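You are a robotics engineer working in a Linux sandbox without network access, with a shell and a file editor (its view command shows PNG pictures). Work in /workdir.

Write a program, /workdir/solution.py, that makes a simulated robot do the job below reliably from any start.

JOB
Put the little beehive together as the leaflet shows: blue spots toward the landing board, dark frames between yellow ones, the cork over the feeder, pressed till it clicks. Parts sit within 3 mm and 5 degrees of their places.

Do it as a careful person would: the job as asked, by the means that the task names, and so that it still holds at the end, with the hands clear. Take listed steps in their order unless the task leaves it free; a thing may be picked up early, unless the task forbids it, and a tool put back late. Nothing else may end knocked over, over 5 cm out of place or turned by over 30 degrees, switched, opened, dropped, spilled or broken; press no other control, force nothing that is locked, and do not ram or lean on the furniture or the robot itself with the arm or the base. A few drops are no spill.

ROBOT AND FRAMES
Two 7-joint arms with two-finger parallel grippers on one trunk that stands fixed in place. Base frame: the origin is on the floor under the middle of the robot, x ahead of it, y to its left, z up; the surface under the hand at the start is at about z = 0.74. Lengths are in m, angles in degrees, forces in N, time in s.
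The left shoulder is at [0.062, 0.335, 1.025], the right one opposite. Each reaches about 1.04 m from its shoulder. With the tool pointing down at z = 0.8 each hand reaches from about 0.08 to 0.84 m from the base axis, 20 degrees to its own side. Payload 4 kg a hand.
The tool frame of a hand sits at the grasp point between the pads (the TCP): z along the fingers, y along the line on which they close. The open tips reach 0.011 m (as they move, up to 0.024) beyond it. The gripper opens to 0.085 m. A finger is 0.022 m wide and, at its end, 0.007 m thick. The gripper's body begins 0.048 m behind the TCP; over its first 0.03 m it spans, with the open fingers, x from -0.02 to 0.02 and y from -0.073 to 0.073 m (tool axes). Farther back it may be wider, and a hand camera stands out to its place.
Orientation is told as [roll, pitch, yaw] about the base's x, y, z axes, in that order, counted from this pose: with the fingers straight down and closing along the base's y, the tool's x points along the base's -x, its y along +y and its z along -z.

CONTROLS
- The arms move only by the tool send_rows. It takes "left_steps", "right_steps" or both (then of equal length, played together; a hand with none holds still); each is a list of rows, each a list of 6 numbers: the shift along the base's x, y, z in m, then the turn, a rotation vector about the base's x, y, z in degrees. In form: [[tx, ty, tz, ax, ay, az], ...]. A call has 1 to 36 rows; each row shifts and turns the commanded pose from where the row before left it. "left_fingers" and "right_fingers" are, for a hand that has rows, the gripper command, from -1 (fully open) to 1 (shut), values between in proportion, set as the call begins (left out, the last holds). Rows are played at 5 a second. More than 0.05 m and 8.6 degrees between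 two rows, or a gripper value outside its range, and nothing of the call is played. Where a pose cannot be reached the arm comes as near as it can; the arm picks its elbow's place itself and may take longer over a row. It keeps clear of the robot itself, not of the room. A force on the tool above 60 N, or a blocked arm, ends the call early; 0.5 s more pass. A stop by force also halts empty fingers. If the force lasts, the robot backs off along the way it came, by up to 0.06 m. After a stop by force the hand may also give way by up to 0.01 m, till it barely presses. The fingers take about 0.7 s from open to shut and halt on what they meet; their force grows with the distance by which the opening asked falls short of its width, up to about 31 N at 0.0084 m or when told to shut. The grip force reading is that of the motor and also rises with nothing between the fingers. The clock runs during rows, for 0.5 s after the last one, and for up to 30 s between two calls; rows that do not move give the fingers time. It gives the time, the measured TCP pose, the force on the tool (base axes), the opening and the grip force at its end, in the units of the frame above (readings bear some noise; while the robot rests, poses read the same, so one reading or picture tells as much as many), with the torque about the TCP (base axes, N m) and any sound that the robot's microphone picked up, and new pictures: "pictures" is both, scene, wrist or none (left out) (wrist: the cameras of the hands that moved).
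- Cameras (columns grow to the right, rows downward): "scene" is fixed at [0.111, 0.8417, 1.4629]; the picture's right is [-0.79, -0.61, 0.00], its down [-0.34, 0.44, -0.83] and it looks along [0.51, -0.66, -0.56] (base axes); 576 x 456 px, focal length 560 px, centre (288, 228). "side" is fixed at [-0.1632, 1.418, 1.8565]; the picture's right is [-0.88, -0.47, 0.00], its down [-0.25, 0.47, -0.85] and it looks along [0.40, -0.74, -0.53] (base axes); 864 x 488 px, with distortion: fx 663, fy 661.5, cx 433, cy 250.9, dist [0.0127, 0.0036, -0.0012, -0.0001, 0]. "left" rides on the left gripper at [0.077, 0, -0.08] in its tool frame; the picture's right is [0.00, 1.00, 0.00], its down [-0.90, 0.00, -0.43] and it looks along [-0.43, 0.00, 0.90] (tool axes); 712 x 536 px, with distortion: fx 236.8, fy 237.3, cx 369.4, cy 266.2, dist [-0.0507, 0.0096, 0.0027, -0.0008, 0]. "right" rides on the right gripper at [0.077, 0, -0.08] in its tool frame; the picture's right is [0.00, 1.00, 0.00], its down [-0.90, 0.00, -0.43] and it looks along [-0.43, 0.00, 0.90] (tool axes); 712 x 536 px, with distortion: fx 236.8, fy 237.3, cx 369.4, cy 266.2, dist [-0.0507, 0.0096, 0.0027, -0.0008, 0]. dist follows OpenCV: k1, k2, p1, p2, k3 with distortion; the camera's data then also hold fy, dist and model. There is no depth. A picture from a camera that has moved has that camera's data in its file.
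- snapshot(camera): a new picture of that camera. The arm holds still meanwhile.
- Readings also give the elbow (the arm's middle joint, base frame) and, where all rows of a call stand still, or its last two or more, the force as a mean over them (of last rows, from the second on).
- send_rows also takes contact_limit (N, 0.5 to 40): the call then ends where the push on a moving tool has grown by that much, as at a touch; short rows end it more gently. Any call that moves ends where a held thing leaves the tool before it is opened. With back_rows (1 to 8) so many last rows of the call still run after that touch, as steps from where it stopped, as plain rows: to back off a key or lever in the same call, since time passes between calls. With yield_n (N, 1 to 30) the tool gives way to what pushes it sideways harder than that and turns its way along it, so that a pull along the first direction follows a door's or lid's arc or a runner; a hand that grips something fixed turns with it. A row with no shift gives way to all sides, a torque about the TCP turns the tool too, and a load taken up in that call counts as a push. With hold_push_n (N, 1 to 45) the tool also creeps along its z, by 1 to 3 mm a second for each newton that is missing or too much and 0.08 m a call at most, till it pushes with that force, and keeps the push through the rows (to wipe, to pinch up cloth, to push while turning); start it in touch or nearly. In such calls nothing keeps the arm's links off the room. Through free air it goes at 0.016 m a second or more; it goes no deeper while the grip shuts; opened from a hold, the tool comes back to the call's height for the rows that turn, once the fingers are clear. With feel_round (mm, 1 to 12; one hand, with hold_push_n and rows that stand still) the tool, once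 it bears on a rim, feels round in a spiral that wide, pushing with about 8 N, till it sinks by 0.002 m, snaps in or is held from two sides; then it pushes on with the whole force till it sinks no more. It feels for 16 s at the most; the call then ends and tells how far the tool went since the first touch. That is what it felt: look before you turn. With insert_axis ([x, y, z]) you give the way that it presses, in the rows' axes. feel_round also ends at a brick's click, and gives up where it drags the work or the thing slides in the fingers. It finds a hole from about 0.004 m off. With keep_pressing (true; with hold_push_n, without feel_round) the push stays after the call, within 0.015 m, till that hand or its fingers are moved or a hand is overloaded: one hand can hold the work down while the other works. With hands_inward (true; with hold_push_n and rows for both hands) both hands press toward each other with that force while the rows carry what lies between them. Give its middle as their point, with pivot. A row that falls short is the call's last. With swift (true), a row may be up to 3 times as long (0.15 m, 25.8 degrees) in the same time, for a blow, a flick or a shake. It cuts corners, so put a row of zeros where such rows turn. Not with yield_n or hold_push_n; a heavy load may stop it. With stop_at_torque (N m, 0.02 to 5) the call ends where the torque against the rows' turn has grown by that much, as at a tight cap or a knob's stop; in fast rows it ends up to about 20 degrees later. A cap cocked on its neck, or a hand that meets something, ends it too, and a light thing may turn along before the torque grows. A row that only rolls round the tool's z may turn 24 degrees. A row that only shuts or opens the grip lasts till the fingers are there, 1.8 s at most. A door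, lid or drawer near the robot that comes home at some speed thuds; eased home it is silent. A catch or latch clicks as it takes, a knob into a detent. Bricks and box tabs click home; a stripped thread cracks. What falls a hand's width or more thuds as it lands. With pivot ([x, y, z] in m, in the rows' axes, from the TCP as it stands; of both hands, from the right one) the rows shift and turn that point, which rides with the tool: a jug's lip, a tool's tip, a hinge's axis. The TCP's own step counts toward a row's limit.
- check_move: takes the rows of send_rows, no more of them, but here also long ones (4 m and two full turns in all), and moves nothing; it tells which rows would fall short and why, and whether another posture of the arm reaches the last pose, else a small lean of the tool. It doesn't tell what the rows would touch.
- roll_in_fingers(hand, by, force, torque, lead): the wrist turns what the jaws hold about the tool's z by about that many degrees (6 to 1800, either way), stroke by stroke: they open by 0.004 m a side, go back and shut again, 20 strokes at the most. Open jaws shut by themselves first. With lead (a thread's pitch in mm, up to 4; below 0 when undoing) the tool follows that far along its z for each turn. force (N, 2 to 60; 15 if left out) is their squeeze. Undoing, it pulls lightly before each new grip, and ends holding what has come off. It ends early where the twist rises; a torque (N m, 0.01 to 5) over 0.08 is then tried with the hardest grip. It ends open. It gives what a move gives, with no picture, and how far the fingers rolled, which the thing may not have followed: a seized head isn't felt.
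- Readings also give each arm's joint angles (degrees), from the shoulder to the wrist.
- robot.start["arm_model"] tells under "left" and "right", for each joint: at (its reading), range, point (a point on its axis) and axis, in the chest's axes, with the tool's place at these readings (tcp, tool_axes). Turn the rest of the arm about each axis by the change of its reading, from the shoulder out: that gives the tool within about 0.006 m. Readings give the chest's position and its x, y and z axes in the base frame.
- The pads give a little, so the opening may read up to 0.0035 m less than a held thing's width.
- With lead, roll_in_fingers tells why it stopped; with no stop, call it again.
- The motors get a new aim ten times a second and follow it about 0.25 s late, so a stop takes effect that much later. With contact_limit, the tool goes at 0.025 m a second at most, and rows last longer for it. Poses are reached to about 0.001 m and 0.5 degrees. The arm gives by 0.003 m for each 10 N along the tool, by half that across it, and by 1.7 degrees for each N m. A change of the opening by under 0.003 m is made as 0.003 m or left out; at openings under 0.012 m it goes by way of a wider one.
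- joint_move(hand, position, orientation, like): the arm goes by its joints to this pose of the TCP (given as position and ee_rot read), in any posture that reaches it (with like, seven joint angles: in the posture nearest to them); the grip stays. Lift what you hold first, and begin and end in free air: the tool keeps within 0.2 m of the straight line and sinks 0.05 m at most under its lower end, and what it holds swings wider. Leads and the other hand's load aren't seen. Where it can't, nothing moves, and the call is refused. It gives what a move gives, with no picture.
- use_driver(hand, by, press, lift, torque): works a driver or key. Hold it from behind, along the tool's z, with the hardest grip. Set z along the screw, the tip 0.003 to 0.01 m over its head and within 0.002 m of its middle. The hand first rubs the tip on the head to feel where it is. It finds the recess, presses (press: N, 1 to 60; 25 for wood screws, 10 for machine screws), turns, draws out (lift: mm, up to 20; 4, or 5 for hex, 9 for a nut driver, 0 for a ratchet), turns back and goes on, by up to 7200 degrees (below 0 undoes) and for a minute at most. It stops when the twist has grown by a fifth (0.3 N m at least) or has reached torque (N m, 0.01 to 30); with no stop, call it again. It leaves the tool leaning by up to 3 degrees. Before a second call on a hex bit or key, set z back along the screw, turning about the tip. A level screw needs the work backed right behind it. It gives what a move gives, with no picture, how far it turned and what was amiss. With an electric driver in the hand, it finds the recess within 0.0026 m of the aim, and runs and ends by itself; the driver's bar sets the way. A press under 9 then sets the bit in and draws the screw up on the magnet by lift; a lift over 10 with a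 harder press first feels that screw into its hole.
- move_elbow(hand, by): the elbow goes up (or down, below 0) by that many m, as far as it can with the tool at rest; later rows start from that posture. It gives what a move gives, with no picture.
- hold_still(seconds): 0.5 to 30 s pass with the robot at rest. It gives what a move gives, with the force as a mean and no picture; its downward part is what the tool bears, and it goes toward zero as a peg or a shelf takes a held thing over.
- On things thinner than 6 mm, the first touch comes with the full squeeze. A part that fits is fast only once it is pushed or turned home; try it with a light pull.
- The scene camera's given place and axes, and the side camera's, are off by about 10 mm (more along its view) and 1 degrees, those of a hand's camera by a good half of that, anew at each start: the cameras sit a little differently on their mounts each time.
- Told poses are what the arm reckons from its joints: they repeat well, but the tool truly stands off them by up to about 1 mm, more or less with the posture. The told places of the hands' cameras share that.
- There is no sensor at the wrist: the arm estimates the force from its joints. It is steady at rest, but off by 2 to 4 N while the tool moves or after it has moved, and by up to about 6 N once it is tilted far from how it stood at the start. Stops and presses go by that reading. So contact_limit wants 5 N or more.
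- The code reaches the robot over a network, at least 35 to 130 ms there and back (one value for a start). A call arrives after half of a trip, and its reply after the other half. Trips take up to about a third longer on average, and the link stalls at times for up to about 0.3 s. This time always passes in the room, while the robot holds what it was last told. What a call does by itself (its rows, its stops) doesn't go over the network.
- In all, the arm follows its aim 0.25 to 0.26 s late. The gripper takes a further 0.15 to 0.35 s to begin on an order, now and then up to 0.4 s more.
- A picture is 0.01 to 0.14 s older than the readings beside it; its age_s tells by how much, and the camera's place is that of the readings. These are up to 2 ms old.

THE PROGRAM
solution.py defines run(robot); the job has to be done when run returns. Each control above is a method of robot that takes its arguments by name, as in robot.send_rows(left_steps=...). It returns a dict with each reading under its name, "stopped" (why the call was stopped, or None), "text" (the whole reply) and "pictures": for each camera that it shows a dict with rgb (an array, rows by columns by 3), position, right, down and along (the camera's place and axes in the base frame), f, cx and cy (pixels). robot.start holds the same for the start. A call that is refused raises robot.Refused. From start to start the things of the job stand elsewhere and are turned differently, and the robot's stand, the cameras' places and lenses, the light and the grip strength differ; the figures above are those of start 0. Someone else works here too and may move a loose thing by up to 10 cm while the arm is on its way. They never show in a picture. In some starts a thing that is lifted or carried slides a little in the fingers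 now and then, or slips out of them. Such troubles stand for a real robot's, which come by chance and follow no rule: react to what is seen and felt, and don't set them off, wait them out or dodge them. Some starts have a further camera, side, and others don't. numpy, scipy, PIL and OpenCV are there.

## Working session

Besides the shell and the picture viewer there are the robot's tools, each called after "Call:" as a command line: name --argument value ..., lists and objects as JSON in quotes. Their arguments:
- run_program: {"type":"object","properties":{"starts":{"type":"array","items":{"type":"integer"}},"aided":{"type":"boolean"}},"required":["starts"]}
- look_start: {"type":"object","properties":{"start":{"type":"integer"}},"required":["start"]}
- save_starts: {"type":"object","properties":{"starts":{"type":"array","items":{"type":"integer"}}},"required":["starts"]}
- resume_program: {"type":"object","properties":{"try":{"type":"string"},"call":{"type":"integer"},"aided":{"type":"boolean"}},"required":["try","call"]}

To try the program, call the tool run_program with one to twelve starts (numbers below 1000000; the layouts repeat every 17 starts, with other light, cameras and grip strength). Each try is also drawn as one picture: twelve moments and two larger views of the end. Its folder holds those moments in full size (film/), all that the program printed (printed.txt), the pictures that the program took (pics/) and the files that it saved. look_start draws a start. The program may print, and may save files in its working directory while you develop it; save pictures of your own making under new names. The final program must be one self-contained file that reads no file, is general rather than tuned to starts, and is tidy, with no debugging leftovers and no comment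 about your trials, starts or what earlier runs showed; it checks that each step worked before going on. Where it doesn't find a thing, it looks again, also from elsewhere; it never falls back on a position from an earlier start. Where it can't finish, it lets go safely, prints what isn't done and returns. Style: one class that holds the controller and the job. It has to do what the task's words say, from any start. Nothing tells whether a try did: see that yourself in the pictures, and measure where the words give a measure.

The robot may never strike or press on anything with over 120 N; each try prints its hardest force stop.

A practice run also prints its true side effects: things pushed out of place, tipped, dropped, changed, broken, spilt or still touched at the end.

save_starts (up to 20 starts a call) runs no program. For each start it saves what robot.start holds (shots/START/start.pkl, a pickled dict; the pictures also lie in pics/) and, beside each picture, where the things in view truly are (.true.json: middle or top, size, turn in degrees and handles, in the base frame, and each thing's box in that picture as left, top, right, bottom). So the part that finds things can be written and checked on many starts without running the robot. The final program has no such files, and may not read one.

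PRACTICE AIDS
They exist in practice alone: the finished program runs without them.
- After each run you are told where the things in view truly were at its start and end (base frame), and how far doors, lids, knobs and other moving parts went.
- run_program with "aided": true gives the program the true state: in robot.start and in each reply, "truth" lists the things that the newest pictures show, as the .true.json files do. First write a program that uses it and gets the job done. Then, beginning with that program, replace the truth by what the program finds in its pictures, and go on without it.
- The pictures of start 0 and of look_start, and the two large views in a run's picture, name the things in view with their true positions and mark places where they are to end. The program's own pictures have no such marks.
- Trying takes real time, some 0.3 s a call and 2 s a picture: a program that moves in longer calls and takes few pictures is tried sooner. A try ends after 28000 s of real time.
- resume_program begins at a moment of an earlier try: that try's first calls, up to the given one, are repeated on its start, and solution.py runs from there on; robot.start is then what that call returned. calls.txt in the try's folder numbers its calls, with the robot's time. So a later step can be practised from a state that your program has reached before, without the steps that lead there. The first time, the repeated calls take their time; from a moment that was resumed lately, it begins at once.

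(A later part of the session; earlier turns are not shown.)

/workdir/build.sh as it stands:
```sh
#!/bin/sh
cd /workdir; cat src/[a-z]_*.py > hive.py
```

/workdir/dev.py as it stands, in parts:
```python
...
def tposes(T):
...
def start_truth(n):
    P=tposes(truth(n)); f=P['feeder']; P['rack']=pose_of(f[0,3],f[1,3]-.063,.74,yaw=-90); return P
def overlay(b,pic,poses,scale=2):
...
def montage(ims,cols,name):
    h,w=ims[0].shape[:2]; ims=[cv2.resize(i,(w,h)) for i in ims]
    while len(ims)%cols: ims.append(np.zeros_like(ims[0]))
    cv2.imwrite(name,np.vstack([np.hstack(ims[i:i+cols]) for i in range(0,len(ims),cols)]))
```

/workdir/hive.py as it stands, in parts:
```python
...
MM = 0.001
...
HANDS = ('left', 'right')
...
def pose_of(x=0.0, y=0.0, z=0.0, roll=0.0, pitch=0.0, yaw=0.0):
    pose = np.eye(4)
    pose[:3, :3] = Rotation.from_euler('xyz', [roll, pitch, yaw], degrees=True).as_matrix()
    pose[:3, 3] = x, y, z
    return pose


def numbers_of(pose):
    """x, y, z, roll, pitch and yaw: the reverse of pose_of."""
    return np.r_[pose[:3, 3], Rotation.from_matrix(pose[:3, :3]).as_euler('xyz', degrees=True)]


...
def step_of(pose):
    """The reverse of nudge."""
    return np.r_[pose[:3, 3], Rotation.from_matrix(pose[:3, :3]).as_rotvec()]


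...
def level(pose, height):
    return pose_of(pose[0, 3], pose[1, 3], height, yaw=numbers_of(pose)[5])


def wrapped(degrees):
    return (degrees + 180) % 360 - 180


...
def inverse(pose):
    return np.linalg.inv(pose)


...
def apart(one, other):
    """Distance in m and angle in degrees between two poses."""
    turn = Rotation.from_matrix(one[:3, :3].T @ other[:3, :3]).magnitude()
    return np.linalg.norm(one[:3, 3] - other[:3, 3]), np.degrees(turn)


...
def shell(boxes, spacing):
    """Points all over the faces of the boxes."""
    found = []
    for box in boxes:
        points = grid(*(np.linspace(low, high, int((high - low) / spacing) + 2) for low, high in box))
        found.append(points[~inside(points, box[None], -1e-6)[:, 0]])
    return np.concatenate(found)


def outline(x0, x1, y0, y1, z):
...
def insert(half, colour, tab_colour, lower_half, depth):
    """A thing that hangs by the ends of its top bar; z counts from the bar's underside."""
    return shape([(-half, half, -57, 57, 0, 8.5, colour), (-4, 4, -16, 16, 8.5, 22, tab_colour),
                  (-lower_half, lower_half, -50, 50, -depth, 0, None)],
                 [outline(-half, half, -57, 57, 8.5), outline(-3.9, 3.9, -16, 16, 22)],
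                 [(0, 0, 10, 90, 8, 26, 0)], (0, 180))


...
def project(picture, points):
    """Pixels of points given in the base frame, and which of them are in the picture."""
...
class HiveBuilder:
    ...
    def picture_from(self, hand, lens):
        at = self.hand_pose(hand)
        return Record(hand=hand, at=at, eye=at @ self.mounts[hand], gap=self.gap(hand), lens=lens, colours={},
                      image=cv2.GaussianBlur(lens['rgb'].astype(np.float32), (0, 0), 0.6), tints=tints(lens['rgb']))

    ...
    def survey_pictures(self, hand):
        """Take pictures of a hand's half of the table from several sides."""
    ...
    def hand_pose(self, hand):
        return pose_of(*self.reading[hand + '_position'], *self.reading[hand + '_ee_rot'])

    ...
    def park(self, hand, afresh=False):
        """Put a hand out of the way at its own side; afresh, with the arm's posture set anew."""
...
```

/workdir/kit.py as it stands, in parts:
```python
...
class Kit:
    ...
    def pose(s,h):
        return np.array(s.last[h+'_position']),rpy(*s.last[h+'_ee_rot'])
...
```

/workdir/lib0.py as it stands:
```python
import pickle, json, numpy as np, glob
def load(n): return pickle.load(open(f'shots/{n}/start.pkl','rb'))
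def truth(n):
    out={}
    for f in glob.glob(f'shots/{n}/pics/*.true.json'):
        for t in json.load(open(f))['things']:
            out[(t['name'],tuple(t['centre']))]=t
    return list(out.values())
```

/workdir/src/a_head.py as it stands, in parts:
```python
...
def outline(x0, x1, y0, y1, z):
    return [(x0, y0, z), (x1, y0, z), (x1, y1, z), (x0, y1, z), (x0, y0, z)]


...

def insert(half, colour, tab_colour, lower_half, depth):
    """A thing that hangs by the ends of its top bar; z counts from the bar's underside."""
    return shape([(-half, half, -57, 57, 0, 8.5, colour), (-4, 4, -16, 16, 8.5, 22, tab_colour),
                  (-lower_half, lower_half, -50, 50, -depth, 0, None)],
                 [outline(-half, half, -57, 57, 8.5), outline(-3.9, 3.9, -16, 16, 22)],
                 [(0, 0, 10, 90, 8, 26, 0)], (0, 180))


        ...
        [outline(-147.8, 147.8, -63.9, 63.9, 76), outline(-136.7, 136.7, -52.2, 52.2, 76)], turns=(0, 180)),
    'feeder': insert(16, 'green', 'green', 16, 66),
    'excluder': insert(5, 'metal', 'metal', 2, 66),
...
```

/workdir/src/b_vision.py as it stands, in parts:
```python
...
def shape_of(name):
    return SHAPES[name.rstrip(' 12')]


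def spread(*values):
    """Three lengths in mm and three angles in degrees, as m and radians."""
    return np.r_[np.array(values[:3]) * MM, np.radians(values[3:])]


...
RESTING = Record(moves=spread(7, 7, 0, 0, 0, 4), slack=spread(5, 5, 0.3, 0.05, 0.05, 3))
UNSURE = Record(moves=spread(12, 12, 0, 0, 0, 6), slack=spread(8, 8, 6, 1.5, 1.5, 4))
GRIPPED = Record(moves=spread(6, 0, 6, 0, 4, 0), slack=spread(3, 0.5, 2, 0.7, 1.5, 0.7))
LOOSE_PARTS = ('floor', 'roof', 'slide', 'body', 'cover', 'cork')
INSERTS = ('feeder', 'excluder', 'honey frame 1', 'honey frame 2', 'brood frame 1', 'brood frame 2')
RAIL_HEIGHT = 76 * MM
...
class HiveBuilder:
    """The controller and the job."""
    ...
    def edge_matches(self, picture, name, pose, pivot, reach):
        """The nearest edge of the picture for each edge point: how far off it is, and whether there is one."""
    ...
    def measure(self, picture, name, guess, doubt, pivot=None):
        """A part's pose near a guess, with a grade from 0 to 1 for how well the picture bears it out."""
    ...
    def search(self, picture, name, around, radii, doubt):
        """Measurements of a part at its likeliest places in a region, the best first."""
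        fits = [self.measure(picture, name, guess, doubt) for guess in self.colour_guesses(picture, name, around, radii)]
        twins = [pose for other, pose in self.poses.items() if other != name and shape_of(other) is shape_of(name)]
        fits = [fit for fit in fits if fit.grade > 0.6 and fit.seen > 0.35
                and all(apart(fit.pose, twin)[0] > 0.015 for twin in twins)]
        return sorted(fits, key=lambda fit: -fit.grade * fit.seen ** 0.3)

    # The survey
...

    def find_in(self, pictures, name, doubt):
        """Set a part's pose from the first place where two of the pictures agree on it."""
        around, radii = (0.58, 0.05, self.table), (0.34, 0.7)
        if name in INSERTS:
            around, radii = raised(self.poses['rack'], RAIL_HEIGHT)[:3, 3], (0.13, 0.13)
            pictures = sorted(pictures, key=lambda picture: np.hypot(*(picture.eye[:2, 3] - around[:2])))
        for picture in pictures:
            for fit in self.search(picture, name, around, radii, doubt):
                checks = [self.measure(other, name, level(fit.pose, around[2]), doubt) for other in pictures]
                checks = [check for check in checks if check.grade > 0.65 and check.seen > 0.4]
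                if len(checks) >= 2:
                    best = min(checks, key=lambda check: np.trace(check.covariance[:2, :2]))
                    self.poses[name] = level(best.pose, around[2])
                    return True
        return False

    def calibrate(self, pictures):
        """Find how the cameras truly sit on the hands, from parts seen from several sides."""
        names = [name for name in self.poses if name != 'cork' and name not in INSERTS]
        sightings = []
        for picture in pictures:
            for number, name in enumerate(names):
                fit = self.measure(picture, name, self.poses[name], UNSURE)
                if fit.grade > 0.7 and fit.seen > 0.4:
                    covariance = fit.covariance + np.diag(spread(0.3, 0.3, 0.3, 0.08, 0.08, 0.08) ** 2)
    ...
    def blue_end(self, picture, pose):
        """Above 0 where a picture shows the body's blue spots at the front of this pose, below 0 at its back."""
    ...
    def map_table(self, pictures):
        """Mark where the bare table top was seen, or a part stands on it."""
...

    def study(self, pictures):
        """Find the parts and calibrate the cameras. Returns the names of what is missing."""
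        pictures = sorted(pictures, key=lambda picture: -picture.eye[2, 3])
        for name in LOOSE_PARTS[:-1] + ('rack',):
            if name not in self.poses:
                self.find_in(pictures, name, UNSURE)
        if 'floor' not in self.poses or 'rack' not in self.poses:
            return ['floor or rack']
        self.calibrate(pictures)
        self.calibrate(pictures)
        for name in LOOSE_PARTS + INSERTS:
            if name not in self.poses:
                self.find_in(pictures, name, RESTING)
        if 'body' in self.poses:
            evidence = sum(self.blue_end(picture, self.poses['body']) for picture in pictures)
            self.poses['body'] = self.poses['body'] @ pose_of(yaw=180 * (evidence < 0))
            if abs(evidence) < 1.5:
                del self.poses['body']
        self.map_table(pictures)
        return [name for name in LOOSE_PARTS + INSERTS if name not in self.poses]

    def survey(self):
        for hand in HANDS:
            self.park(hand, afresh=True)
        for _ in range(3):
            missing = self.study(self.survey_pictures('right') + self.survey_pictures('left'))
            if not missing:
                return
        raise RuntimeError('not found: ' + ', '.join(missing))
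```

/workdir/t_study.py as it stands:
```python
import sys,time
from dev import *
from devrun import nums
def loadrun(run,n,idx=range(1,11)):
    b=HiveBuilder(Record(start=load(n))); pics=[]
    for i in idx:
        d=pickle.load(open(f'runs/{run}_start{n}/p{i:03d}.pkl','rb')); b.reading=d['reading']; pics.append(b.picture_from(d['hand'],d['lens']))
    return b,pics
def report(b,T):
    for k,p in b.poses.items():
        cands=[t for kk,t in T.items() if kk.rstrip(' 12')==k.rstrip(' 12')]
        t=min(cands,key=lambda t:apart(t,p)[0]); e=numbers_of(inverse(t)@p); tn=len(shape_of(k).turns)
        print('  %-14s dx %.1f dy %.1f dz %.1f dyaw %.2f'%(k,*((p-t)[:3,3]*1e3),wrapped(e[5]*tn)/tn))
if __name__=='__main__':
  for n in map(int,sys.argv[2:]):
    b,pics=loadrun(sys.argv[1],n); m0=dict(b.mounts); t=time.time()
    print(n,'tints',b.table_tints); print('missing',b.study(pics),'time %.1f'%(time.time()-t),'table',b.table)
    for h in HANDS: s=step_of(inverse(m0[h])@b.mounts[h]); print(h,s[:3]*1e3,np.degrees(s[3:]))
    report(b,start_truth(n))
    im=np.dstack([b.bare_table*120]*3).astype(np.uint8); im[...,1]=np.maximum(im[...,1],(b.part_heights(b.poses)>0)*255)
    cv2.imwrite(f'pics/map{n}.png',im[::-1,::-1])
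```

```bash
cd /workdir; cat > devrun.py <<'EOF'
import pickle,time,traceback
from hive import *
import hive
from dev import tposes
np.set_printoptions(precision=4,suppress=True,linewidth=220)
def nums(p): n=numbers_of(p); return '[%.1f %.1f %.1f | %.1f %.1f %.1f]'%(*(n[:3]*1e3),*n[3:])
def log(*a):
    with open('log.txt','a') as f: print(*a,file=f)
class Dev(HiveBuilder):
    npic=0; truth=None
    def photograph(s,hand):
        r=s.robot.snapshot(camera=hand); p=s.picture_from(hand,r['pictures'][hand])
        s.npic+=1
        if r.get('truth'): s.truth=tposes(r['truth']); s.raw=r['truth']
        pickle.dump(dict(hand=hand,lens=p.lens,reading={k:v for k,v in s.reading.items() if k not in('pictures','truth','arm_model')},truth=r.get('truth'),
             state={k:getattr(s,k) for k in('poses','mounts','table','table_tints','hive','load')}),open('p%03d.pkl'%s.npic,'wb'))
        log('PIC',s.npic,hand,nums(p.at),'t',s.reading['t'])
        return p
    def send(s,hand,rows,gap=None,**o):
        try: return super().send(hand,rows,gap,**o)
        finally:
            r=s.reading; snd=[l for l in r['text'].split('\n') if 'sound' in l.lower() or 'click' in l.lower()]
            log('  send',hand[0],len(rows),gap,o or '',nums(s.hand_pose(hand)),'F',r[hand+'_force'],'g',r[hand+'_finger_gap'],'J',np.round(r[hand+'_joint angles']).astype(int).tolist(),(r['stopped'] or '')[:90],snd or '')
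EOF
cat > solution.py <<'EOF'
import sys; sys.path.insert(0,'/workdir')
from devrun import *
def run(robot):
    pickle.dump(robot.start,open('start.pkl','wb'))
    b=Dev(robot)
    for hand in HANDS: b.park(hand,afresh=True)
    b.survey_pictures('right'); b.survey_pictures('left')
EOF
ls runs; du -sh runs; df -h /workdir | tail -1
```

```text
002_start3
003_start7
004_start7
005_start7
006_start2
007_start2
008_start7
009_start1
010_start15
010_start16
010_start7
010_start8
323M	runs
/dev/vda        252G  1.9G   80G   3% /
```

Call:
run_program --starts '[17,18,19,20,21,22]' --aided true

```text
start 17: the program ran to its end; ended at 52 s after 23 calls; force stops 0; side effects: none; picture: runs/011_start17/film.png
truly, at the start (base frame, m): hive floor middle [0.611, 0.016, 0.756], turned -91.0 degrees; floor slide middle [0.435, 0.046, 0.752], turned -95.0 degrees; hive body middle [0.409, 0.292, 0.791], turned -95.0 degrees; honey frame middle [0.42, -0.117, 0.793], turned -90.0 degrees; brood frame middle [0.42, -0.202, 0.793], turned -90.0 degrees; brood frame middle [0.42, -0.327, 0.793], turned -90.0 degrees; honey frame middle [0.42, -0.285, 0.793], turned -90.0 degrees; queen excluder middle [0.42, -0.243, 0.794], turned -90.0 degrees; hive feeder middle [0.42, -0.159, 0.794], turned -90.0 degrees; inner cover middle [0.676, -0.206, 0.755], turned 7.0 degrees; hive roof middle [0.613, 0.35, 0.778], turned 102.0 degrees; feed cork middle [0.564, -0.398, 0.752], turned -110.0 degrees
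truly, at the end (base frame, m): hive floor middle [0.611, 0.016, 0.756], turned -91.0 degrees; floor slide middle [0.435, 0.046, 0.752], turned -95.0 degrees; hive body middle [0.409, 0.292, 0.791], turned -95.0 degrees; honey frame middle [0.42, -0.117, 0.793], turned -90.0 degrees; brood frame middle [0.42, -0.202, 0.793], turned -90.0 degrees; brood frame middle [0.42, -0.327, 0.793], turned -90.0 degrees; honey frame middle [0.42, -0.285, 0.793], turned -90.0 degrees; queen excluder middle [0.42, -0.243, 0.794], turned -90.0 degrees; hive feeder middle [0.42, -0.159, 0.794], turned -90.0 degrees; inner cover middle [0.676, -0.206, 0.755], turned 7.0 degrees; hive roof middle [0.613, 0.35, 0.778], turned 102.0 degrees; feed cork middle [0.564, -0.398, 0.752], turned -110.0 degrees; leaflet middle [0.879, 0.375, 0.873], turned -94.0 degrees

start 18: the program ran to its end; ended at 53 s after 23 calls; force stops 0; side effects: none; picture: runs/011_start18/film.png
truly, at the start (base frame, m): hive floor middle [0.597, 0.245, 0.756], turned -88.0 degrees; floor slide middle [0.376, 0.236, 0.752], turned -83.0 degrees; hive body middle [0.387, 0.495, 0.791], turned 123.0 degrees; honey frame middle [0.37, 0.033, 0.793], turned -90.0 degrees; brood frame middle [0.37, -0.052, 0.793], turned -90.0 degrees; brood frame middle [0.37, -0.177, 0.793], turned -90.0 degrees; honey frame middle [0.37, -0.135, 0.793], turned -90.0 degrees; queen excluder middle [0.37, -0.093, 0.794], turned -90.0 degrees; hive feeder middle [0.37, -0.009, 0.794], turned -90.0 degrees; inner cover middle [0.597, -0.026, 0.755], turned -66.0 degrees; hive roof middle [0.618, 0.546, 0.778], turned 102.0 degrees; feed cork middle [0.546, -0.199, 0.752], turned -64.0 degrees
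truly, at the end (base frame, m): hive floor middle [0.597, 0.245, 0.756], turned -88.0 degrees; floor slide middle [0.376, 0.236, 0.752], turned -83.0 degrees; hive body middle [0.387, 0.495, 0.791], turned 123.0 degrees; honey frame middle [0.37, 0.033, 0.793], turned -90.0 degrees; brood frame middle [0.37, -0.052, 0.793], turned -90.0 degrees; brood frame middle [0.37, -0.177, 0.793], turned -90.0 degrees; honey frame middle [0.37, -0.135, 0.793], turned -90.0 degrees; queen excluder middle [0.37, -0.093, 0.794], turned -90.0 degrees; hive feeder middle [0.37, -0.009, 0.794], turned -90.0 degrees; inner cover middle [0.597, -0.026, 0.755], turned -66.0 degrees; hive roof middle [0.618, 0.546, 0.778], turned 102.0 degrees; feed cork middle [0.546, -0.199, 0.752], turned -64.0 degrees; leaflet middle [0.842, 0.46, 0.873], turned -89.0 degrees; copper boiler middle [0.41, -0.84, 0.775], turned -90.0 degrees; copper column middle [0.55, -0.785, 0.765], turned -90.0 degrees

start 19: the program ran to its end; ended at 54 s after 23 calls; force stops 0; side effects: none; picture: runs/011_start19/film.png
truly, at the start (base frame, m): hive floor middle [0.592, 0.008, 0.756], turned -80.0 degrees; floor slide middle [0.34, -0.01, 0.752], turned -154.0 degrees; hive body middle [0.375, 0.274, 0.791], turned -73.0 degrees; honey frame middle [0.37, -0.167, 0.793], turned -90.0 degrees; brood frame middle [0.37, -0.252, 0.793], turned -90.0 degrees; brood frame middle [0.37, -0.377, 0.793], turned -90.0 degrees; honey frame middle [0.37, -0.335, 0.793], turned -90.0 degrees; queen excluder middle [0.37, -0.293, 0.794], turned -90.0 degrees; hive feeder middle [0.37, -0.209, 0.794], turned -90.0 degrees; inner cover middle [0.528, -0.266, 0.755], turned -89.0 degrees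; hive roof middle [0.603, 0.32, 0.778], turned 112.0 degrees; feed cork middle [0.533, -0.471, 0.752], turned 98.0 degrees
truly, at the end (base frame, m): hive floor middle [0.592, 0.008, 0.756], turned -80.0 degrees; floor slide middle [0.34, -0.01, 0.752], turned -154.0 degrees; hive body middle [0.375, 0.274, 0.791], turned -73.0 degrees; honey frame middle [0.37, -0.167, 0.793], turned -90.0 degrees; brood frame middle [0.37, -0.252, 0.793], turned -90.0 degrees; brood frame middle [0.37, -0.377, 0.793], turned -90.0 degrees; honey frame middle [0.37, -0.335, 0.793], turned -90.0 degrees; queen excluder middle [0.37, -0.293, 0.794], turned -90.0 degrees; hive feeder middle [0.37, -0.209, 0.794], turned -90.0 degrees; inner cover middle [0.528, -0.266, 0.755], turned -89.0 degrees; hive roof middle [0.603, 0.32, 0.778], turned 112.0 degrees; feed cork middle [0.533, -0.471, 0.752], turned 98.0 degrees; leaflet middle [0.849, 0.274, 0.873], turned -94.0 degrees

start 20: the program ran to its end; ended at 54 s after 23 calls; force stops 0; side effects: none; picture: runs/011_start20/film.png
truly, at the start (base frame, m): hive floor middle [0.677, 0.083, 0.756], turned 4.0 degrees; floor slide middle [0.422, 0.097, 0.752], turned -85.0 degrees; hive body middle [0.422, 0.408, 0.791], turned -94.0 degrees; honey frame middle [0.42, -0.067, 0.793], turned -90.0 degrees; brood frame middle [0.42, -0.152, 0.793], turned -90.0 degrees; brood frame middle [0.42, -0.277, 0.793], turned -90.0 degrees; honey frame middle [0.42, -0.235, 0.793], turned -90.0 degrees; queen excluder middle [0.42, -0.193, 0.794], turned -90.0 degrees; hive feeder middle [0.42, -0.109, 0.794], turned -90.0 degrees; inner cover middle [0.696, -0.123, 0.755], turned 29.0 degrees; hive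 roof middle [0.648, 0.32, 0.778], turned -86.0 degrees; feed cork middle [0.534, -0.295, 0.752], turned -50.0 degrees
truly, at the end (base frame, m): hive floor middle [0.677, 0.083, 0.756], turned 4.0 degrees; floor slide middle [0.422, 0.097, 0.752], turned -85.0 degrees; hive body middle [0.422, 0.408, 0.791], turned -94.0 degrees; honey frame middle [0.42, -0.067, 0.793], turned -90.0 degrees; brood frame middle [0.42, -0.152, 0.793], turned -90.0 degrees; brood frame middle [0.42, -0.277, 0.793], turned -90.0 degrees; honey frame middle [0.42, -0.235, 0.793], turned -90.0 degrees; queen excluder middle [0.42, -0.193, 0.794], turned -90.0 degrees; hive feeder middle [0.42, -0.109, 0.794], turned -90.0 degrees; inner cover middle [0.696, -0.123, 0.755], turned 29.0 degrees; hive roof middle [0.648, 0.32, 0.778], turned -86.0 degrees; feed cork middle [0.534, -0.295, 0.752], turned -50.0 degrees; leaflet middle [0.892, 0.429, 0.873], turned -91.0 degrees

start 21: the program ran to its end; ended at 55 s after 23 calls; force stops 0; side effects: none; picture: runs/011_start21/film.png
truly, at the start (base frame, m): hive floor middle [0.587, 0.219, 0.756], turned -89.0 degrees; floor slide middle [0.34, 0.211, 0.752], turned 118.0 degrees; hive body middle [0.381, 0.459, 0.791], turned -95.0 degrees; honey frame middle [0.37, 0.033, 0.793], turned -90.0 degrees; brood frame middle [0.37, -0.052, 0.793], turned -90.0 degrees; brood frame middle [0.37, -0.177, 0.793], turned -90.0 degrees; honey frame middle [0.37, -0.135, 0.793], turned -90.0 degrees; queen excluder middle [0.37, -0.093, 0.794], turned -90.0 degrees; hive feeder middle [0.37, -0.009, 0.794], turned -90.0 degrees; inner cover middle [0.528, -0.069, 0.755], turned 90.0 degrees; hive roof middle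 [0.592, 0.525, 0.778], turned -64.0 degrees; feed cork middle [0.465, -0.221, 0.752], turned -97.0 degrees
truly, at the end (base frame, m): hive floor middle [0.587, 0.219, 0.756], turned -89.0 degrees; floor slide middle [0.34, 0.211, 0.752], turned 118.0 degrees; hive body middle [0.381, 0.459, 0.791], turned -95.0 degrees; honey frame middle [0.37, 0.033, 0.793], turned -90.0 degrees; brood frame middle [0.37, -0.052, 0.793], turned -90.0 degrees; brood frame middle [0.37, -0.177, 0.793], turned -90.0 degrees; honey frame middle [0.37, -0.135, 0.793], turned -90.0 degrees; queen excluder middle [0.37, -0.093, 0.794], turned -90.0 degrees; hive feeder middle [0.37, -0.009, 0.794], turned -90.0 degrees; inner cover middle [0.528, -0.069, 0.755], turned 90.0 degrees; hive roof middle [0.592, 0.525, 0.778], turned -64.0 degrees; feed cork middle [0.465, -0.221, 0.752], turned -97.0 degrees; leaflet middle [0.863, 0.511, 0.873], turned -91.0 degrees; copper boiler middle [0.41, -0.84, 0.775], turned -90.0 degrees; copper column middle [0.55, -0.785, 0.765], turned -90.0 degrees

start 22: the program ran to its end; ended at 53 s after 23 calls; force stops 0; side effects: none; picture: runs/011_start22/film.png
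truly, at the start (base frame, m): hive floor middle [0.578, 0.083, 0.756], turned -94.0 degrees; floor slide middle [0.383, 0.06, 0.752], turned -85.0 degrees; hive body middle [0.384, 0.36, 0.791], turned -116.0 degrees; honey frame middle [0.37, -0.117, 0.793], turned -90.0 degrees; brood frame middle [0.37, -0.202, 0.793], turned -90.0 degrees; brood frame middle [0.37, -0.327, 0.793], turned -90.0 degrees; honey frame middle [0.37, -0.285, 0.793], turned -90.0 degrees; queen excluder middle [0.37, -0.243, 0.794], turned -90.0 degrees; hive feeder middle [0.37, -0.159, 0.794], turned -90.0 degrees; inner cover middle [0.622, -0.181, 0.755], turned -94.0 degrees; hive roof middle [0.608, 0.384, 0.778], turned 80.0 degrees; feed cork middle [0.626, -0.39, 0.752], turned -121.0 degrees; leaflet middle [0.837, 0.4, 0.873], turned -84.0 degrees
truly, at the end (base frame, m): hive floor middle [0.578, 0.083, 0.756], turned -94.0 degrees; floor slide middle [0.383, 0.06, 0.752], turned -85.0 degrees; hive body middle [0.384, 0.36, 0.791], turned -116.0 degrees; honey frame middle [0.37, -0.117, 0.793], turned -90.0 degrees; brood frame middle [0.37, -0.202, 0.793], turned -90.0 degrees; brood frame middle [0.37, -0.327, 0.793], turned -90.0 degrees; honey frame middle [0.37, -0.285, 0.793], turned -90.0 degrees; queen excluder middle [0.37, -0.243, 0.794], turned -90.0 degrees; hive feeder middle [0.37, -0.159, 0.794], turned -90.0 degrees; inner cover middle [0.622, -0.181, 0.755], turned -94.0 degrees; hive roof middle [0.608, 0.384, 0.778], turned 80.0 degrees; feed cork middle [0.626, -0.39, 0.752], turned -121.0 degrees; leaflet middle [0.837, 0.4, 0.873], turned -84.0 degrees
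```

```bash
cd /workdir; python - <<'EOF'
s=open('src/b_vision.py').read()
s=s.replace("UNSURE = Record(moves=spread(12, 12, 0, 0, 0, 6), slack","UNSURE = Record(moves=spread(14, 14, 8, 0, 0, 5), slack")
a=s.index("    def find_in(");b=s.index("    def calibrate(")
s=s[:a]+'''    def agree(self, name, fits, height):
        """Set a part's pose to that of its measurements which the others bear out best, if any do."""
        def support(fit):
            offs = [apart(fit.pose, nearest_turn(name, other.pose, fit.pose)) for other in fits]
            return [(other.grade - 0.6) * other.seen / (1 + distance / (4 * MM) + angle / 3)
                    for other, (distance, angle) in zip(fits, offs) if distance < 0.03 and angle < 8]

        fits = [fit for fit in fits if fit.grade > 0.6 and fit.seen > 0.35]
        best = max(fits, key=lambda fit: sum(support(fit)), default=None)
        if best and len(support(best)) >= 2:
            self.poses[name] = level(best.pose, height)

    def find(self, pictures, names, around, radii, doubt):
        for name in names:
            if name not in self.poses:
                fits = [fit for picture in pictures for fit in self.search(picture, name, around, radii, doubt)[:2]]
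                self.agree(name, fits, around[2])

'''+s[b:]
s=s.replace("""        fits = [fit for fit in fits if fit.grade > 0.6 and fit.seen > 0.35
                and all(apart(fit.pose, twin)[0] > 0.015 for twin in twins)]
        return sorted(fits, key=lambda fit: -fit.grade * fit.seen ** 0.3)
""","""        found = []
        for fit in sorted(fits, key=lambda fit: -fit.grade * fit.seen ** 0.3):
            if fit.grade > 0.6 and fit.seen > 0.35 and all(apart(fit.pose, twin)[0] > 0.02 for twin in twins):
                found.append(fit)
                twins.append(fit.pose)
        return found
""")
s=s.replace('''def spread(''','''def nearest_turn(name, pose, other):
    """Of the poses in which a part looks the same, the one nearest to another."""
    turns = (0, 180) if name == 'body' else shape_of(name).turns
    return min((pose @ pose_of(yaw=turn) for turn in turns), key=lambda turned: apart(turned, other)[1])


def spread(''')
a=s.index("    def study(");b=s.index("    def survey(self)")
s=s[:a]+'''    def study(self, pictures):
        """Find the parts and calibrate the cameras. Returns the names of what is missing."""
        middle, radii = np.array([0.58, 0.05, self.table]), (0.34, 0.7)
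        self.find(pictures, LOOSE_PARTS[:-1], middle, radii, UNSURE)
        if 'floor' not in self.poses:
            return ['floor']
        self.calibrate(pictures)
        self.calibrate(pictures)
        middle[2] = self.table
        self.find(pictures, ['feeder'], middle + [0, 0, RAIL_HEIGHT], radii, RESTING)
        if 'feeder' in self.poses:
            self.find(pictures, INSERTS, self.poses['feeder'][:3, 3], (0.22, 0.22), RESTING)
        if 'rack' not in self.poses and all(name in self.poses for name in INSERTS):
            rack = self.poses['feeder'] @ pose_of(z=-RAIL_HEIGHT)
            rack[:2, 3] = np.mean([self.poses[name][:2, 3] for name in INSERTS], axis=0)
            self.agree('rack', [self.measure(picture, 'rack', rack, RESTING) for picture in pictures], self.table)
        self.find(pictures, LOOSE_PARTS, middle, radii, RESTING)
        if 'body' in self.poses:
            evidence = sum(self.blue_end(picture, self.poses['body']) for picture in pictures)
            self.poses['body'] = self.poses['body'] @ pose_of(yaw=180 * (evidence < 0))
            if abs(evidence) < 1.5:
                del self.poses['body']
        self.map_table(pictures)
        return [name for name in ('rack',) + LOOSE_PARTS + INSERTS if name not in self.poses]

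'''+s[b:]
open('src/b_vision.py','w').write(s)
s=open('t_study.py').read()
s=s.replace("b=HiveBuilder(Record(start=load(n)))","b=HiveBuilder(Record(start=pickle.load(open(f'runs/{run}_start{n}/start.pkl','rb')) if n>16 else load(n)))")
s=s.replace("start_truth(n))","start_truth(n%17))")
a=s.index("def report"); b=s.index("if __name__")
s=s[:a]+'''def report(b,T):
    out=[]
    for k,p in b.poses.items():
        cands=[t for kk,t in T.items() if kk.rstrip(' 12')==k.rstrip(' 12')]
        t=min(cands,key=lambda t:apart(t,p)[0]); e=numbers_of(inverse(t)@p); tn=len(shape_of(k).turns)
        out.append('%s %.1f %.1f %.1f'%(k[:4],*((p-t)[:2,3]*1e3),wrapped(e[5]*tn)/tn))
    print('  ',' | '.join(out))
'''+s[b:]
s=s.replace("print(n,'tints',b.table_tints); print('missing'","print(n,'missing'")
s=s.replace("    for h in HANDS: s=step_of(inverse(m0[h])@b.mounts[h]); print(h,s[:3]*1e3,np.degrees(s[3:]))\n","    pickle.dump({k:getattr(b,k) for k in('poses','mounts','table','bare_table')},open(f'pics/world{n}.pkl','wb'))\n")
open('t_study.py','w').write(s)
EOF
./build.sh; (python t_study.py 010 7 8 15 16 > o1.txt 2>&1 &  python t_study.py 011 17 18 19 20 21 22 > o2.txt 2>&1; wait); cat o1.txt o2.txt
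```

```text
7 missing [] time 60.9 table 0.740112546411743
   floo 0.2 -0.8 -0.6 | roof 0.8 -1.4 -0.1 | slid 0.2 -0.5 -0.3 | body 0.6 -0.4 -0.1 | cove 0.2 -0.6 -0.6 | feed 8.9 -0.5 -0.0 | excl 0.7 -0.2 -0.0 | hone 0.6 0.3 0.1 | hone 0.9 -0.2 -0.1 | broo -0.0 -0.0 -0.2 | broo -0.1 -0.4 -0.3 | rack -0.9 1.9 -0.1 | cork 0.5 0.1 0.0
8 missing [] time 61.9 table 0.7396879552790315
   floo -0.9 0.8 -0.5 | roof -0.1 0.2 0.1 | slid -0.3 0.2 0.3 | body -0.4 0.2 0.2 | cove 0.5 0.2 -0.3 | feed 0.1 -0.6 -0.0 | excl -0.0 -0.6 0.0 | hone 0.2 0.1 0.0 | hone 0.1 0.2 0.1 | broo -0.4 -0.2 0.1 | broo -0.2 0.2 -0.1 | rack -0.5 2.9 -0.0 | cork 0.8 -0.1 -12.0
15 missing [] time 59.6 table 0.7398648586671462
   floo -0.9 -0.3 0.3 | roof 0.3 -0.8 -0.1 | slid 0.4 -0.1 -0.4 | body -0.3 -0.3 0.3 | cove -0.8 -0.7 0.3 | feed 0.1 -0.5 -0.1 | excl -0.8 0.3 -0.0 | hone -0.1 -0.4 -0.2 | hone -1.0 -0.1 -0.1 | broo -0.8 -0.5 -0.1 | broo -1.6 -0.6 -0.1 | rack -1.5 1.5 -0.0 | cork -0.8 -0.6 12.0
16 missing [] time 60.8 table 0.7400442522334651
   floo -0.8 -1.3 0.3 | roof -0.6 -1.4 0.5 | slid -1.0 -0.6 -0.3 | body -0.1 -0.9 -0.4 | cove -0.9 -0.4 -0.1 | feed 9.3 -1.3 1.1 | excl 0.9 -1.3 0.3 | hone 0.3 -0.8 0.3 | hone 0.4 -0.8 0.0 | broo 0.1 0.0 0.2 | broo -1.1 -1.0 0.4 | rack -1.6 0.3 -0.1 | cork -0.5 -0.6 -2.0
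17 missing [] time 62.5 table 0.7392069572076214
   floo 0.3 -0.5 0.4 | roof -0.5 -0.0 0.2 | slid 0.7 0.0 -0.1 | body 0.2 0.9 -0.1 | cove -0.6 -0.1 -0.3 | feed 0.3 -0.8 0.0 | excl -0.1 0.1 0.0 | hone -0.3 0.4 -0.2 | hone -0.3 -0.6 0.0 | broo -0.4 -0.1 -0.0 | broo -1.1 -0.5 0.3 | rack -0.9 0.6 -0.2 | cork -0.2 0.0 10.0
18 missing ['rack', 'brood frame 2'] time 58.8 table 0.7387359545158393
   floo -1.4 0.5 -0.3 | roof -1.3 -0.5 -0.5 | slid -1.2 -0.3 0.1 | body -0.9 -0.2 0.1 | cove -0.8 0.5 -0.3 | feed 8.6 0.4 -0.1 | excl 0.1 -0.4 0.3 | hone 0.2 -0.9 0.2 | hone -0.3 -0.9 0.2 | broo -0.0 -1.4 0.3 | cork 1.3 -0.4 -6.0
19 missing [] time 64.3 table 0.7394132709939466
   floo 0.5 0.2 0.1 | roof 0.7 0.2 -0.2 | slid -0.1 0.9 0.4 | body 0.5 0.4 -0.1 | cove -0.2 0.7 -0.0 | feed 0.2 0.4 -0.1 | excl -0.0 0.9 -0.1 | hone -0.0 0.1 0.0 | hone -0.1 -0.2 -0.1 | broo -0.2 -0.0 -0.0 | broo 0.2 -0.3 0.3 | rack -0.6 1.0 -0.3 | cork 1.7 0.8 2.0
20 missing [] time 65.5 table 0.7404874904157347
   floo -0.3 -0.0 -0.1 | roof 0.2 -0.2 0.2 | slid 0.6 0.2 -0.4 | cove -0.8 0.8 0.0 | feed 0.1 0.2 -0.1 | excl -0.2 0.8 -0.1 | hone -0.3 0.6 -0.1 | hone -0.2 0.4 -0.0 | broo -0.7 0.5 -0.2 | broo -0.7 -0.1 -0.1 | rack -0.9 2.5 -0.0 | body 0.2 0.3 0.0 | cork -0.8 1.5 10.0
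21 missing [] time 42.8 table 0.7394893112297901
   floo -0.5 0.2 0.2 | roof -0.1 0.5 0.4 | slid -0.3 0.0 0.1 | body -0.5 -0.3 -0.4 | cove -0.2 0.3 0.4 | feed 10.2 0.0 0.3 | excl 0.1 -0.1 0.2 | hone -0.1 -0.2 -0.3 | hone -0.0 0.1 -0.0 | broo -0.6 -0.2 0.1 | broo -0.4 -0.2 0.3 | rack -0.4 3.2 0.0 | cork 0.8 0.7 -13.0
22 missing [] time 41.9 table 0.7396762388628978
   floo -0.3 0.4 -0.4 | roof -0.4 0.1 0.5 | slid 0.4 0.1 0.3 | body -0.0 0.6 0.3 | cove -0.6 -0.5 0.1 | feed 0.4 -0.2 -0.2 | excl 0.5 0.6 -0.1 | hone -0.0 -0.3 0.0 | hone -0.5 -0.6 -0.1 | broo -0.2 -0.2 0.0 | broo -0.5 -0.9 0.1 | rack -0.8 1.8 -0.0 | cork -1.6 0.1 -9.0
```

```bash
cd /workdir; cat > t_v.py <<'EOF'
from t_study import *
def world(run,n):
    b,pics=loadrun(run,n); b.__dict__.update(pickle.load(open(f'pics/world{n}.pkl','rb')))
    for p in pics: p.eye=p.at@b.mounts[p.hand]
    return b,pics
def crop(b,p,name,pose,poses,half=60,scale=4):
    im=overlay(b,p,poses,scale)[::-1,::-1]; u,v=(project(p,pose[None,:3,3])[0][0]*scale).astype(int); h=half*scale
    im=cv2.copyMakeBorder(np.ascontiguousarray(im),h,h,h,h,0); u=np.clip(u,0,712*scale); v=np.clip(v,0,536*scale)
    return np.ascontiguousarray(im[v:v+2*h,u:u+2*h][::-1,::-1])
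if __name__=='__main__':
  n=int(sys.argv[2]); b,pics=world(sys.argv[1],n); T=start_truth(n%17); name=sys.argv[3]; ims=[]
  b.poses=T
  for i,p in enumerate(pics):
    m=b.measure(p,name,T[name],RESTING)
    fits=b.search(p,name,T[name][:3,3],(.2,.2),RESTING)
    print(i,'true: %.2f %.2f'%(m.grade,m.seen),nums(inverse(T[name])@m.pose),'|',' ; '.join('%.2f %.2f d%.0f a%.0f'%(f.grade,f.seen,apart(f.pose,T[name])[0]*1e3,apart(f.pose,T[name])[1]) for f in fits))
    if m.seen>.4: ims.append(crop(b,p,name,T[name],T))
  montage(ims[:6],3,'pics/v.png')
EOF
python t_v.py 011 18 feeder
```

```text
0 true: 0.83 0.49 [3.0 0.6 0.0 | 0.0 0.0 0.2] | 
1 true: 1.00 0.22 [1.5 0.2 -0.0 | 0.0 -0.0 0.4] | 
2 true: 0.95 0.65 [1.8 0.5 -0.0 | 0.0 0.0 0.1] | 0.95 0.65 d2 a180 ; 0.69 0.83 d23 a180
3 true: 0.77 0.22 [1.1 0.1 -0.0 | -0.0 -0.0 0.4] | 
4 true: 0.39 0.16 [-1.7 1.4 0.0 | -0.0 0.0 -1.0] | 
5 true: 0.00 0.00 [0.0 0.0 0.0 | 0.0 0.0 0.0] | 
6 true: 0.89 1.00 [-1.1 -0.3 0.0 | -0.0 0.0 -0.1] | 0.89 1.00 d1 a180
7 true: 0.92 0.54 [-1.2 -0.6 0.0 | 0.0 -0.0 -0.1] | 0.66 0.72 d16 a180
8 true: 0.87 0.91 [-2.4 1.4 0.1 | -0.0 -0.0 0.3] | 0.60 0.91 d9 a179
9 true: 0.00 0.00 [0.0 0.0 0.0 | 0.0 0.0 0.0] | 
```

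View /workdir/pics/v.png

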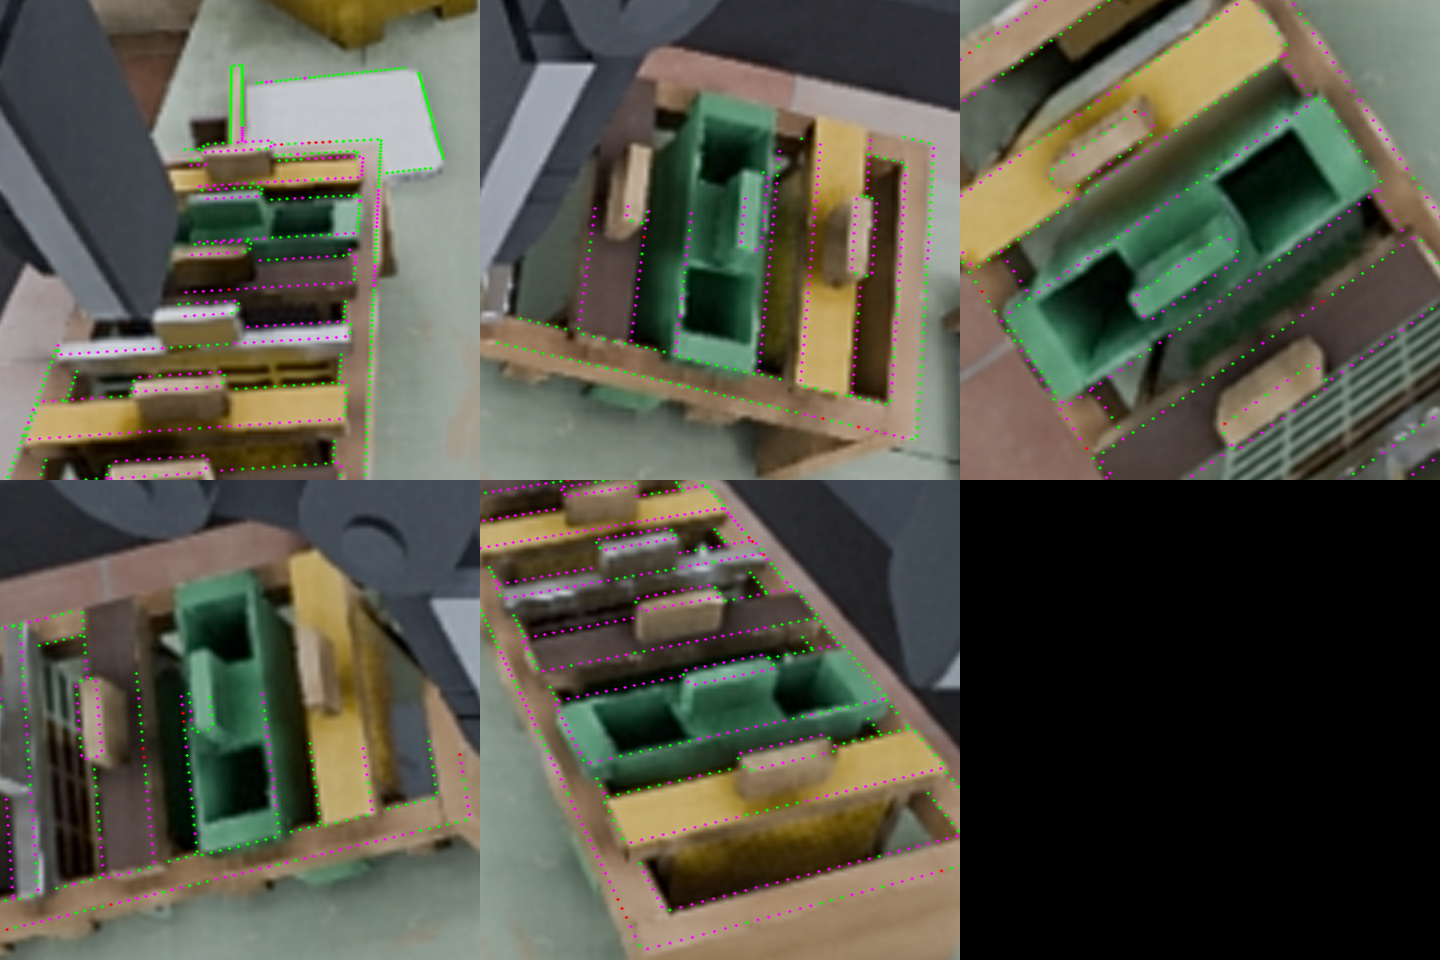

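```bash
cd /workdir; python - <<'EOF'
s=open('src/a_head.py').read()
s=s.replace("def insert(half, colour, tab_colour, lower_half, depth):","def insert(half, colour, tab_colour, lower_half, depth, openings=()):")
s=s.replace("[outline(-half, half, -57, 57, 8.5), outline(-3.9, 3.9, -16, 16, 22)],","[outline(-half, half, -57, 57, 8.5), outline(-3.9, 3.9, -16, 16, 22), *openings],")
s=s.replace("insert(16, 'green', 'green', 16, 66),","insert(16, 'green', 'green', 16, 66, [outline(-13, 13, 20, 47, 8.5), outline(-13, 13, -47, -20, 8.5)]),")
open('src/a_head.py','w').write(s)
s=open('src/b_vision.py').read()
s=s.replace("UNSURE = Record(","SOUGHT = Record(moves=spread(13, 13, 0, 0, 0, 5), slack=RESTING.slack)\nUNSURE = Record(")
s=s.replace("radii, RESTING)","radii, SOUGHT)").replace("(0.22, 0.22), RESTING)","(0.22, 0.22), SOUGHT)")
open('src/b_vision.py','w').write(s)
EOF
./build.sh; cat > t_bias.py <<'EOF'
from t_v import *
from collections import defaultdict
acc=defaultdict(list)
names=sys.argv[1:]
for run,ns in (('010',(7,8,15,16)),('011',range(17,23))):
  for n in ns:
    b,pics=world(run,n); T=start_truth(n%17); b.poses=T
    for name in names:
      M=shape_of(name)
      for p in pics:
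        m=b.measure(p,name,T[name],RESTING)
        if m.grade<.6 or m.seen<.6: continue
        e=b.edge_matches(p,name,m.pose,m.pose,3)
        for pt,tg,lv,er,f in zip(M.edges[e.seen],M.tangents[e.seen],e.levers,e.errors,e.found):
            if not f or max(abs(tg[:2]))<.9: continue
            ax=1 if abs(tg[0])>.7 else 0
            if abs(lv[ax])<700: continue
            acc[name,'xy'[ax],round(pt[ax]*1e3,1),round(pt[2]*1e3)].append(er/lv[ax]*1e3)
for k in sorted(acc):
    v=np.array(acc[k])
    if len(v)>25: print(k,len(v),'median %.2f  iqr %.2f'%(np.median(v),np.subtract(*np.percentile(v,[75,25]))))
EOF
python t_bias.py feeder rack excluder "honey frame 1" "brood frame 1" floor body slide cover roof
```

```text
('body', 'x', np.float64(-104.9), 103) 453 median -0.02  iqr 0.23
('body', 'x', np.float64(-93.1), 103) 415 median 0.06  iqr 0.30
('body', 'x', np.float64(93.1), 103) 502 median -0.11  iqr 0.28
('body', 'x', np.float64(104.9), 103) 515 median 0.03  iqr 0.30
('body', 'y', np.float64(-63.9), 103) 902 median 0.02  iqr 0.22
('body', 'y', np.float64(-58.1), 103) 832 median 0.12  iqr 0.40
('body', 'y', np.float64(58.1), 103) 946 median -0.16  iqr 0.32
('body', 'y', np.float64(63.9), 103) 1041 median 0.04  iqr 0.38
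('brood frame 1', 'x', np.float64(-10.0), 8) 800 median -0.07  iqr 0.64
('brood frame 1', 'x', np.float64(-3.9), 22) 265 median -0.01  iqr 0.53
('brood frame 1', 'x', np.float64(3.9), 22) 269 median 0.14  iqr 0.48
('brood frame 1', 'x', np.float64(10.0), 8) 792 median 0.01  iqr 0.71
('brood frame 1', 'y', np.float64(-57.0), 8) 139 median -0.17  iqr 0.73
('brood frame 1', 'y', np.float64(-16.0), 22) 63 median 0.47  iqr 0.41
('brood frame 1', 'y', np.float64(16.0), 22) 67 median 0.46  iqr 1.50
('brood frame 1', 'y', np.float64(57.0), 8) 170 median -0.10  iqr 0.43
('cover', 'x', np.float64(-105.0), 14) 533 median 0.07  iqr 0.24
('cover', 'x', np.float64(-44.0), 30) 119 median -0.40  iqr 0.94
('cover', 'x', np.float64(23.7), 30) 96 median 0.50  iqr 0.63
('cover', 'x', np.float64(105.0), 14) 541 median -0.05  iqr 0.24
('cover', 'y', np.float64(-64.0), 14) 846 median 0.02  iqr 0.24
('cover', 'y', np.float64(-7.5), 30) 530 median 0.16  iqr 1.19
('cover', 'y', np.float64(7.5), 30) 537 median -0.10  iqr 1.16
('cover', 'y', np.float64(64.0), 14) 683 median -0.03  iqr 0.25
('excluder', 'x', np.float64(-5.0), 8) 719 median -0.06  iqr 0.60
('excluder', 'x', np.float64(-3.9), 22) 244 median -0.16  iqr 0.27
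('excluder', 'x', np.float64(3.9), 22) 228 median 0.26  iqr 0.49
('excluder', 'x', np.float64(5.0), 8) 693 median 0.07  iqr 0.51
('excluder', 'y', np.float64(-57.0), 8) 55 median 0.06  iqr 0.68
('excluder', 'y', np.float64(-16.0), 22) 58 median 0.03  iqr 0.31
('excluder', 'y', np.float64(16.0), 22) 60 median 0.04  iqr 0.51
('excluder', 'y', np.float64(57.0), 8) 60 median -0.14  iqr 0.50
('feeder', 'x', np.float64(-16.0), 8) 659 median 0.00  iqr 0.54
('feeder', 'x', np.float64(-13.0), 8) 288 median 0.02  iqr 0.37
('feeder', 'x', np.float64(-3.9), 22) 195 median 0.03  iqr 0.36
('feeder', 'x', np.float64(3.9), 22) 193 median 0.01  iqr 0.27
('feeder', 'x', np.float64(13.0), 8) 290 median -0.04  iqr 0.56
('feeder', 'x', np.float64(16.0), 8) 664 median -0.01  iqr 0.50
('feeder', 'y', np.float64(-57.0), 8) 182 median -0.01  iqr 0.31
('feeder', 'y', np.float64(-47.0), 8) 141 median 0.73  iqr 0.70
('feeder', 'y', np.float64(-20.0), 8) 103 median 2.38  iqr 2.19
('feeder', 'y', np.float64(-16.0), 22) 50 median -0.01  iqr 0.53
('feeder', 'y', np.float64(16.0), 22) 52 median 0.05  iqr 1.00
('feeder', 'y', np.float64(20.0), 8) 171 median -2.04  iqr 1.28
('feeder', 'y', np.float64(47.0), 8) 180 median -1.05  iqr 0.79
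('feeder', 'y', np.float64(57.0), 8) 248 median 0.23  iqr 0.70
('floor', 'x', np.float64(-148.0), 27) 301 median 0.06  iqr 0.52
('floor', 'x', np.float64(-111.0), 27) 606 median -0.18  iqr 0.96
('floor', 'x', np.float64(-74.8), 32) 414 median 0.14  iqr 0.29
('floor', 'x', np.float64(74.8), 32) 402 median 0.03  iqr 0.20
('floor', 'x', np.float64(111.0), 27) 579 median -0.04  iqr 0.27
('floor', 'y', np.float64(-70.0), 27) 1150 median 0.04  iqr 0.26
('floor', 'y', np.float64(-45.0), 27) 105 median 0.17  iqr 0.51
('floor', 'y', np.float64(-37.8), 32) 914 median 0.11  iqr 0.18
('floor', 'y', np.float64(37.8), 32) 777 median -0.08  iqr 0.16
('floor', 'y', np.float64(45.0), 27) 107 median -0.13  iqr 0.32
('floor', 'y', np.float64(70.0), 27) 829 median -0.06  iqr 0.28
('honey frame 1', 'x', np.float64(-10.0), 8) 704 median -0.21  iqr 0.38
('honey frame 1', 'x', np.float64(-3.9), 22) 224 median -0.02  iqr 0.75
('honey frame 1', 'x', np.float64(3.9), 22) 233 median -0.01  iqr 0.34
('honey frame 1', 'x', np.float64(10.0), 8) 732 median 0.20  iqr 0.29
('honey frame 1', 'y', np.float64(-57.0), 8) 112 median -0.23  iqr 0.39
('honey frame 1', 'y', np.float64(-16.0), 22) 52 median 0.34  iqr 0.57
('honey frame 1', 'y', np.float64(16.0), 22) 60 median 0.14  iqr 1.17
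('honey frame 1', 'y', np.float64(57.0), 8) 160 median 0.15  iqr 0.48
('rack', 'x', np.float64(-147.8), 76) 510 median 0.07  iqr 0.74
('rack', 'x', np.float64(-136.7), 76) 393 median 0.81  iqr 1.08
('rack', 'x', np.float64(136.7), 76) 327 median -0.57  iqr 0.66
('rack', 'x', np.float64(147.8), 76) 432 median -0.04  iqr 0.58
('rack', 'y', np.float64(-63.9), 76) 1445 median 0.13  iqr 0.56
('rack', 'y', np.float64(-52.2), 76) 667 median -0.00  iqr 0.43
('rack', 'y', np.float64(52.2), 76) 762 median 0.16  iqr 0.50
('rack', 'y', np.float64(63.9), 76) 1721 median -0.21  iqr 0.74
('roof', 'x', np.float64(-116.0), 74) 62 median 0.55  iqr 0.77
('roof', 'x', np.float64(116.0), 74) 48 median -0.62  iqr 0.81
('roof', 'y', np.float64(-78.2), 38) 529 median 0.08  iqr 0.28
('roof', 'y', np.float64(-8.6), 74) 167 median 0.92  iqr 1.33
('roof', 'y', np.float64(8.6), 74) 412 median -1.25  iqr 0.59
('roof', 'y', np.float64(78.2), 38) 619 median 0.03  iqr 0.25
('slide', 'x', np.float64(-75.0), 7) 338 median -0.03  iqr 0.32
('slide', 'x', np.float64(75.0), 7) 280 median 0.03  iqr 0.17
('slide', 'y', np.float64(-77.9), 18) 520 median -0.03  iqr 0.34
('slide', 'y', np.float64(-70.2), 18) 539 median 0.06  iqr 0.28
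('slide', 'y', np.float64(56.0), 7) 334 median -0.05  iqr 0.63
```

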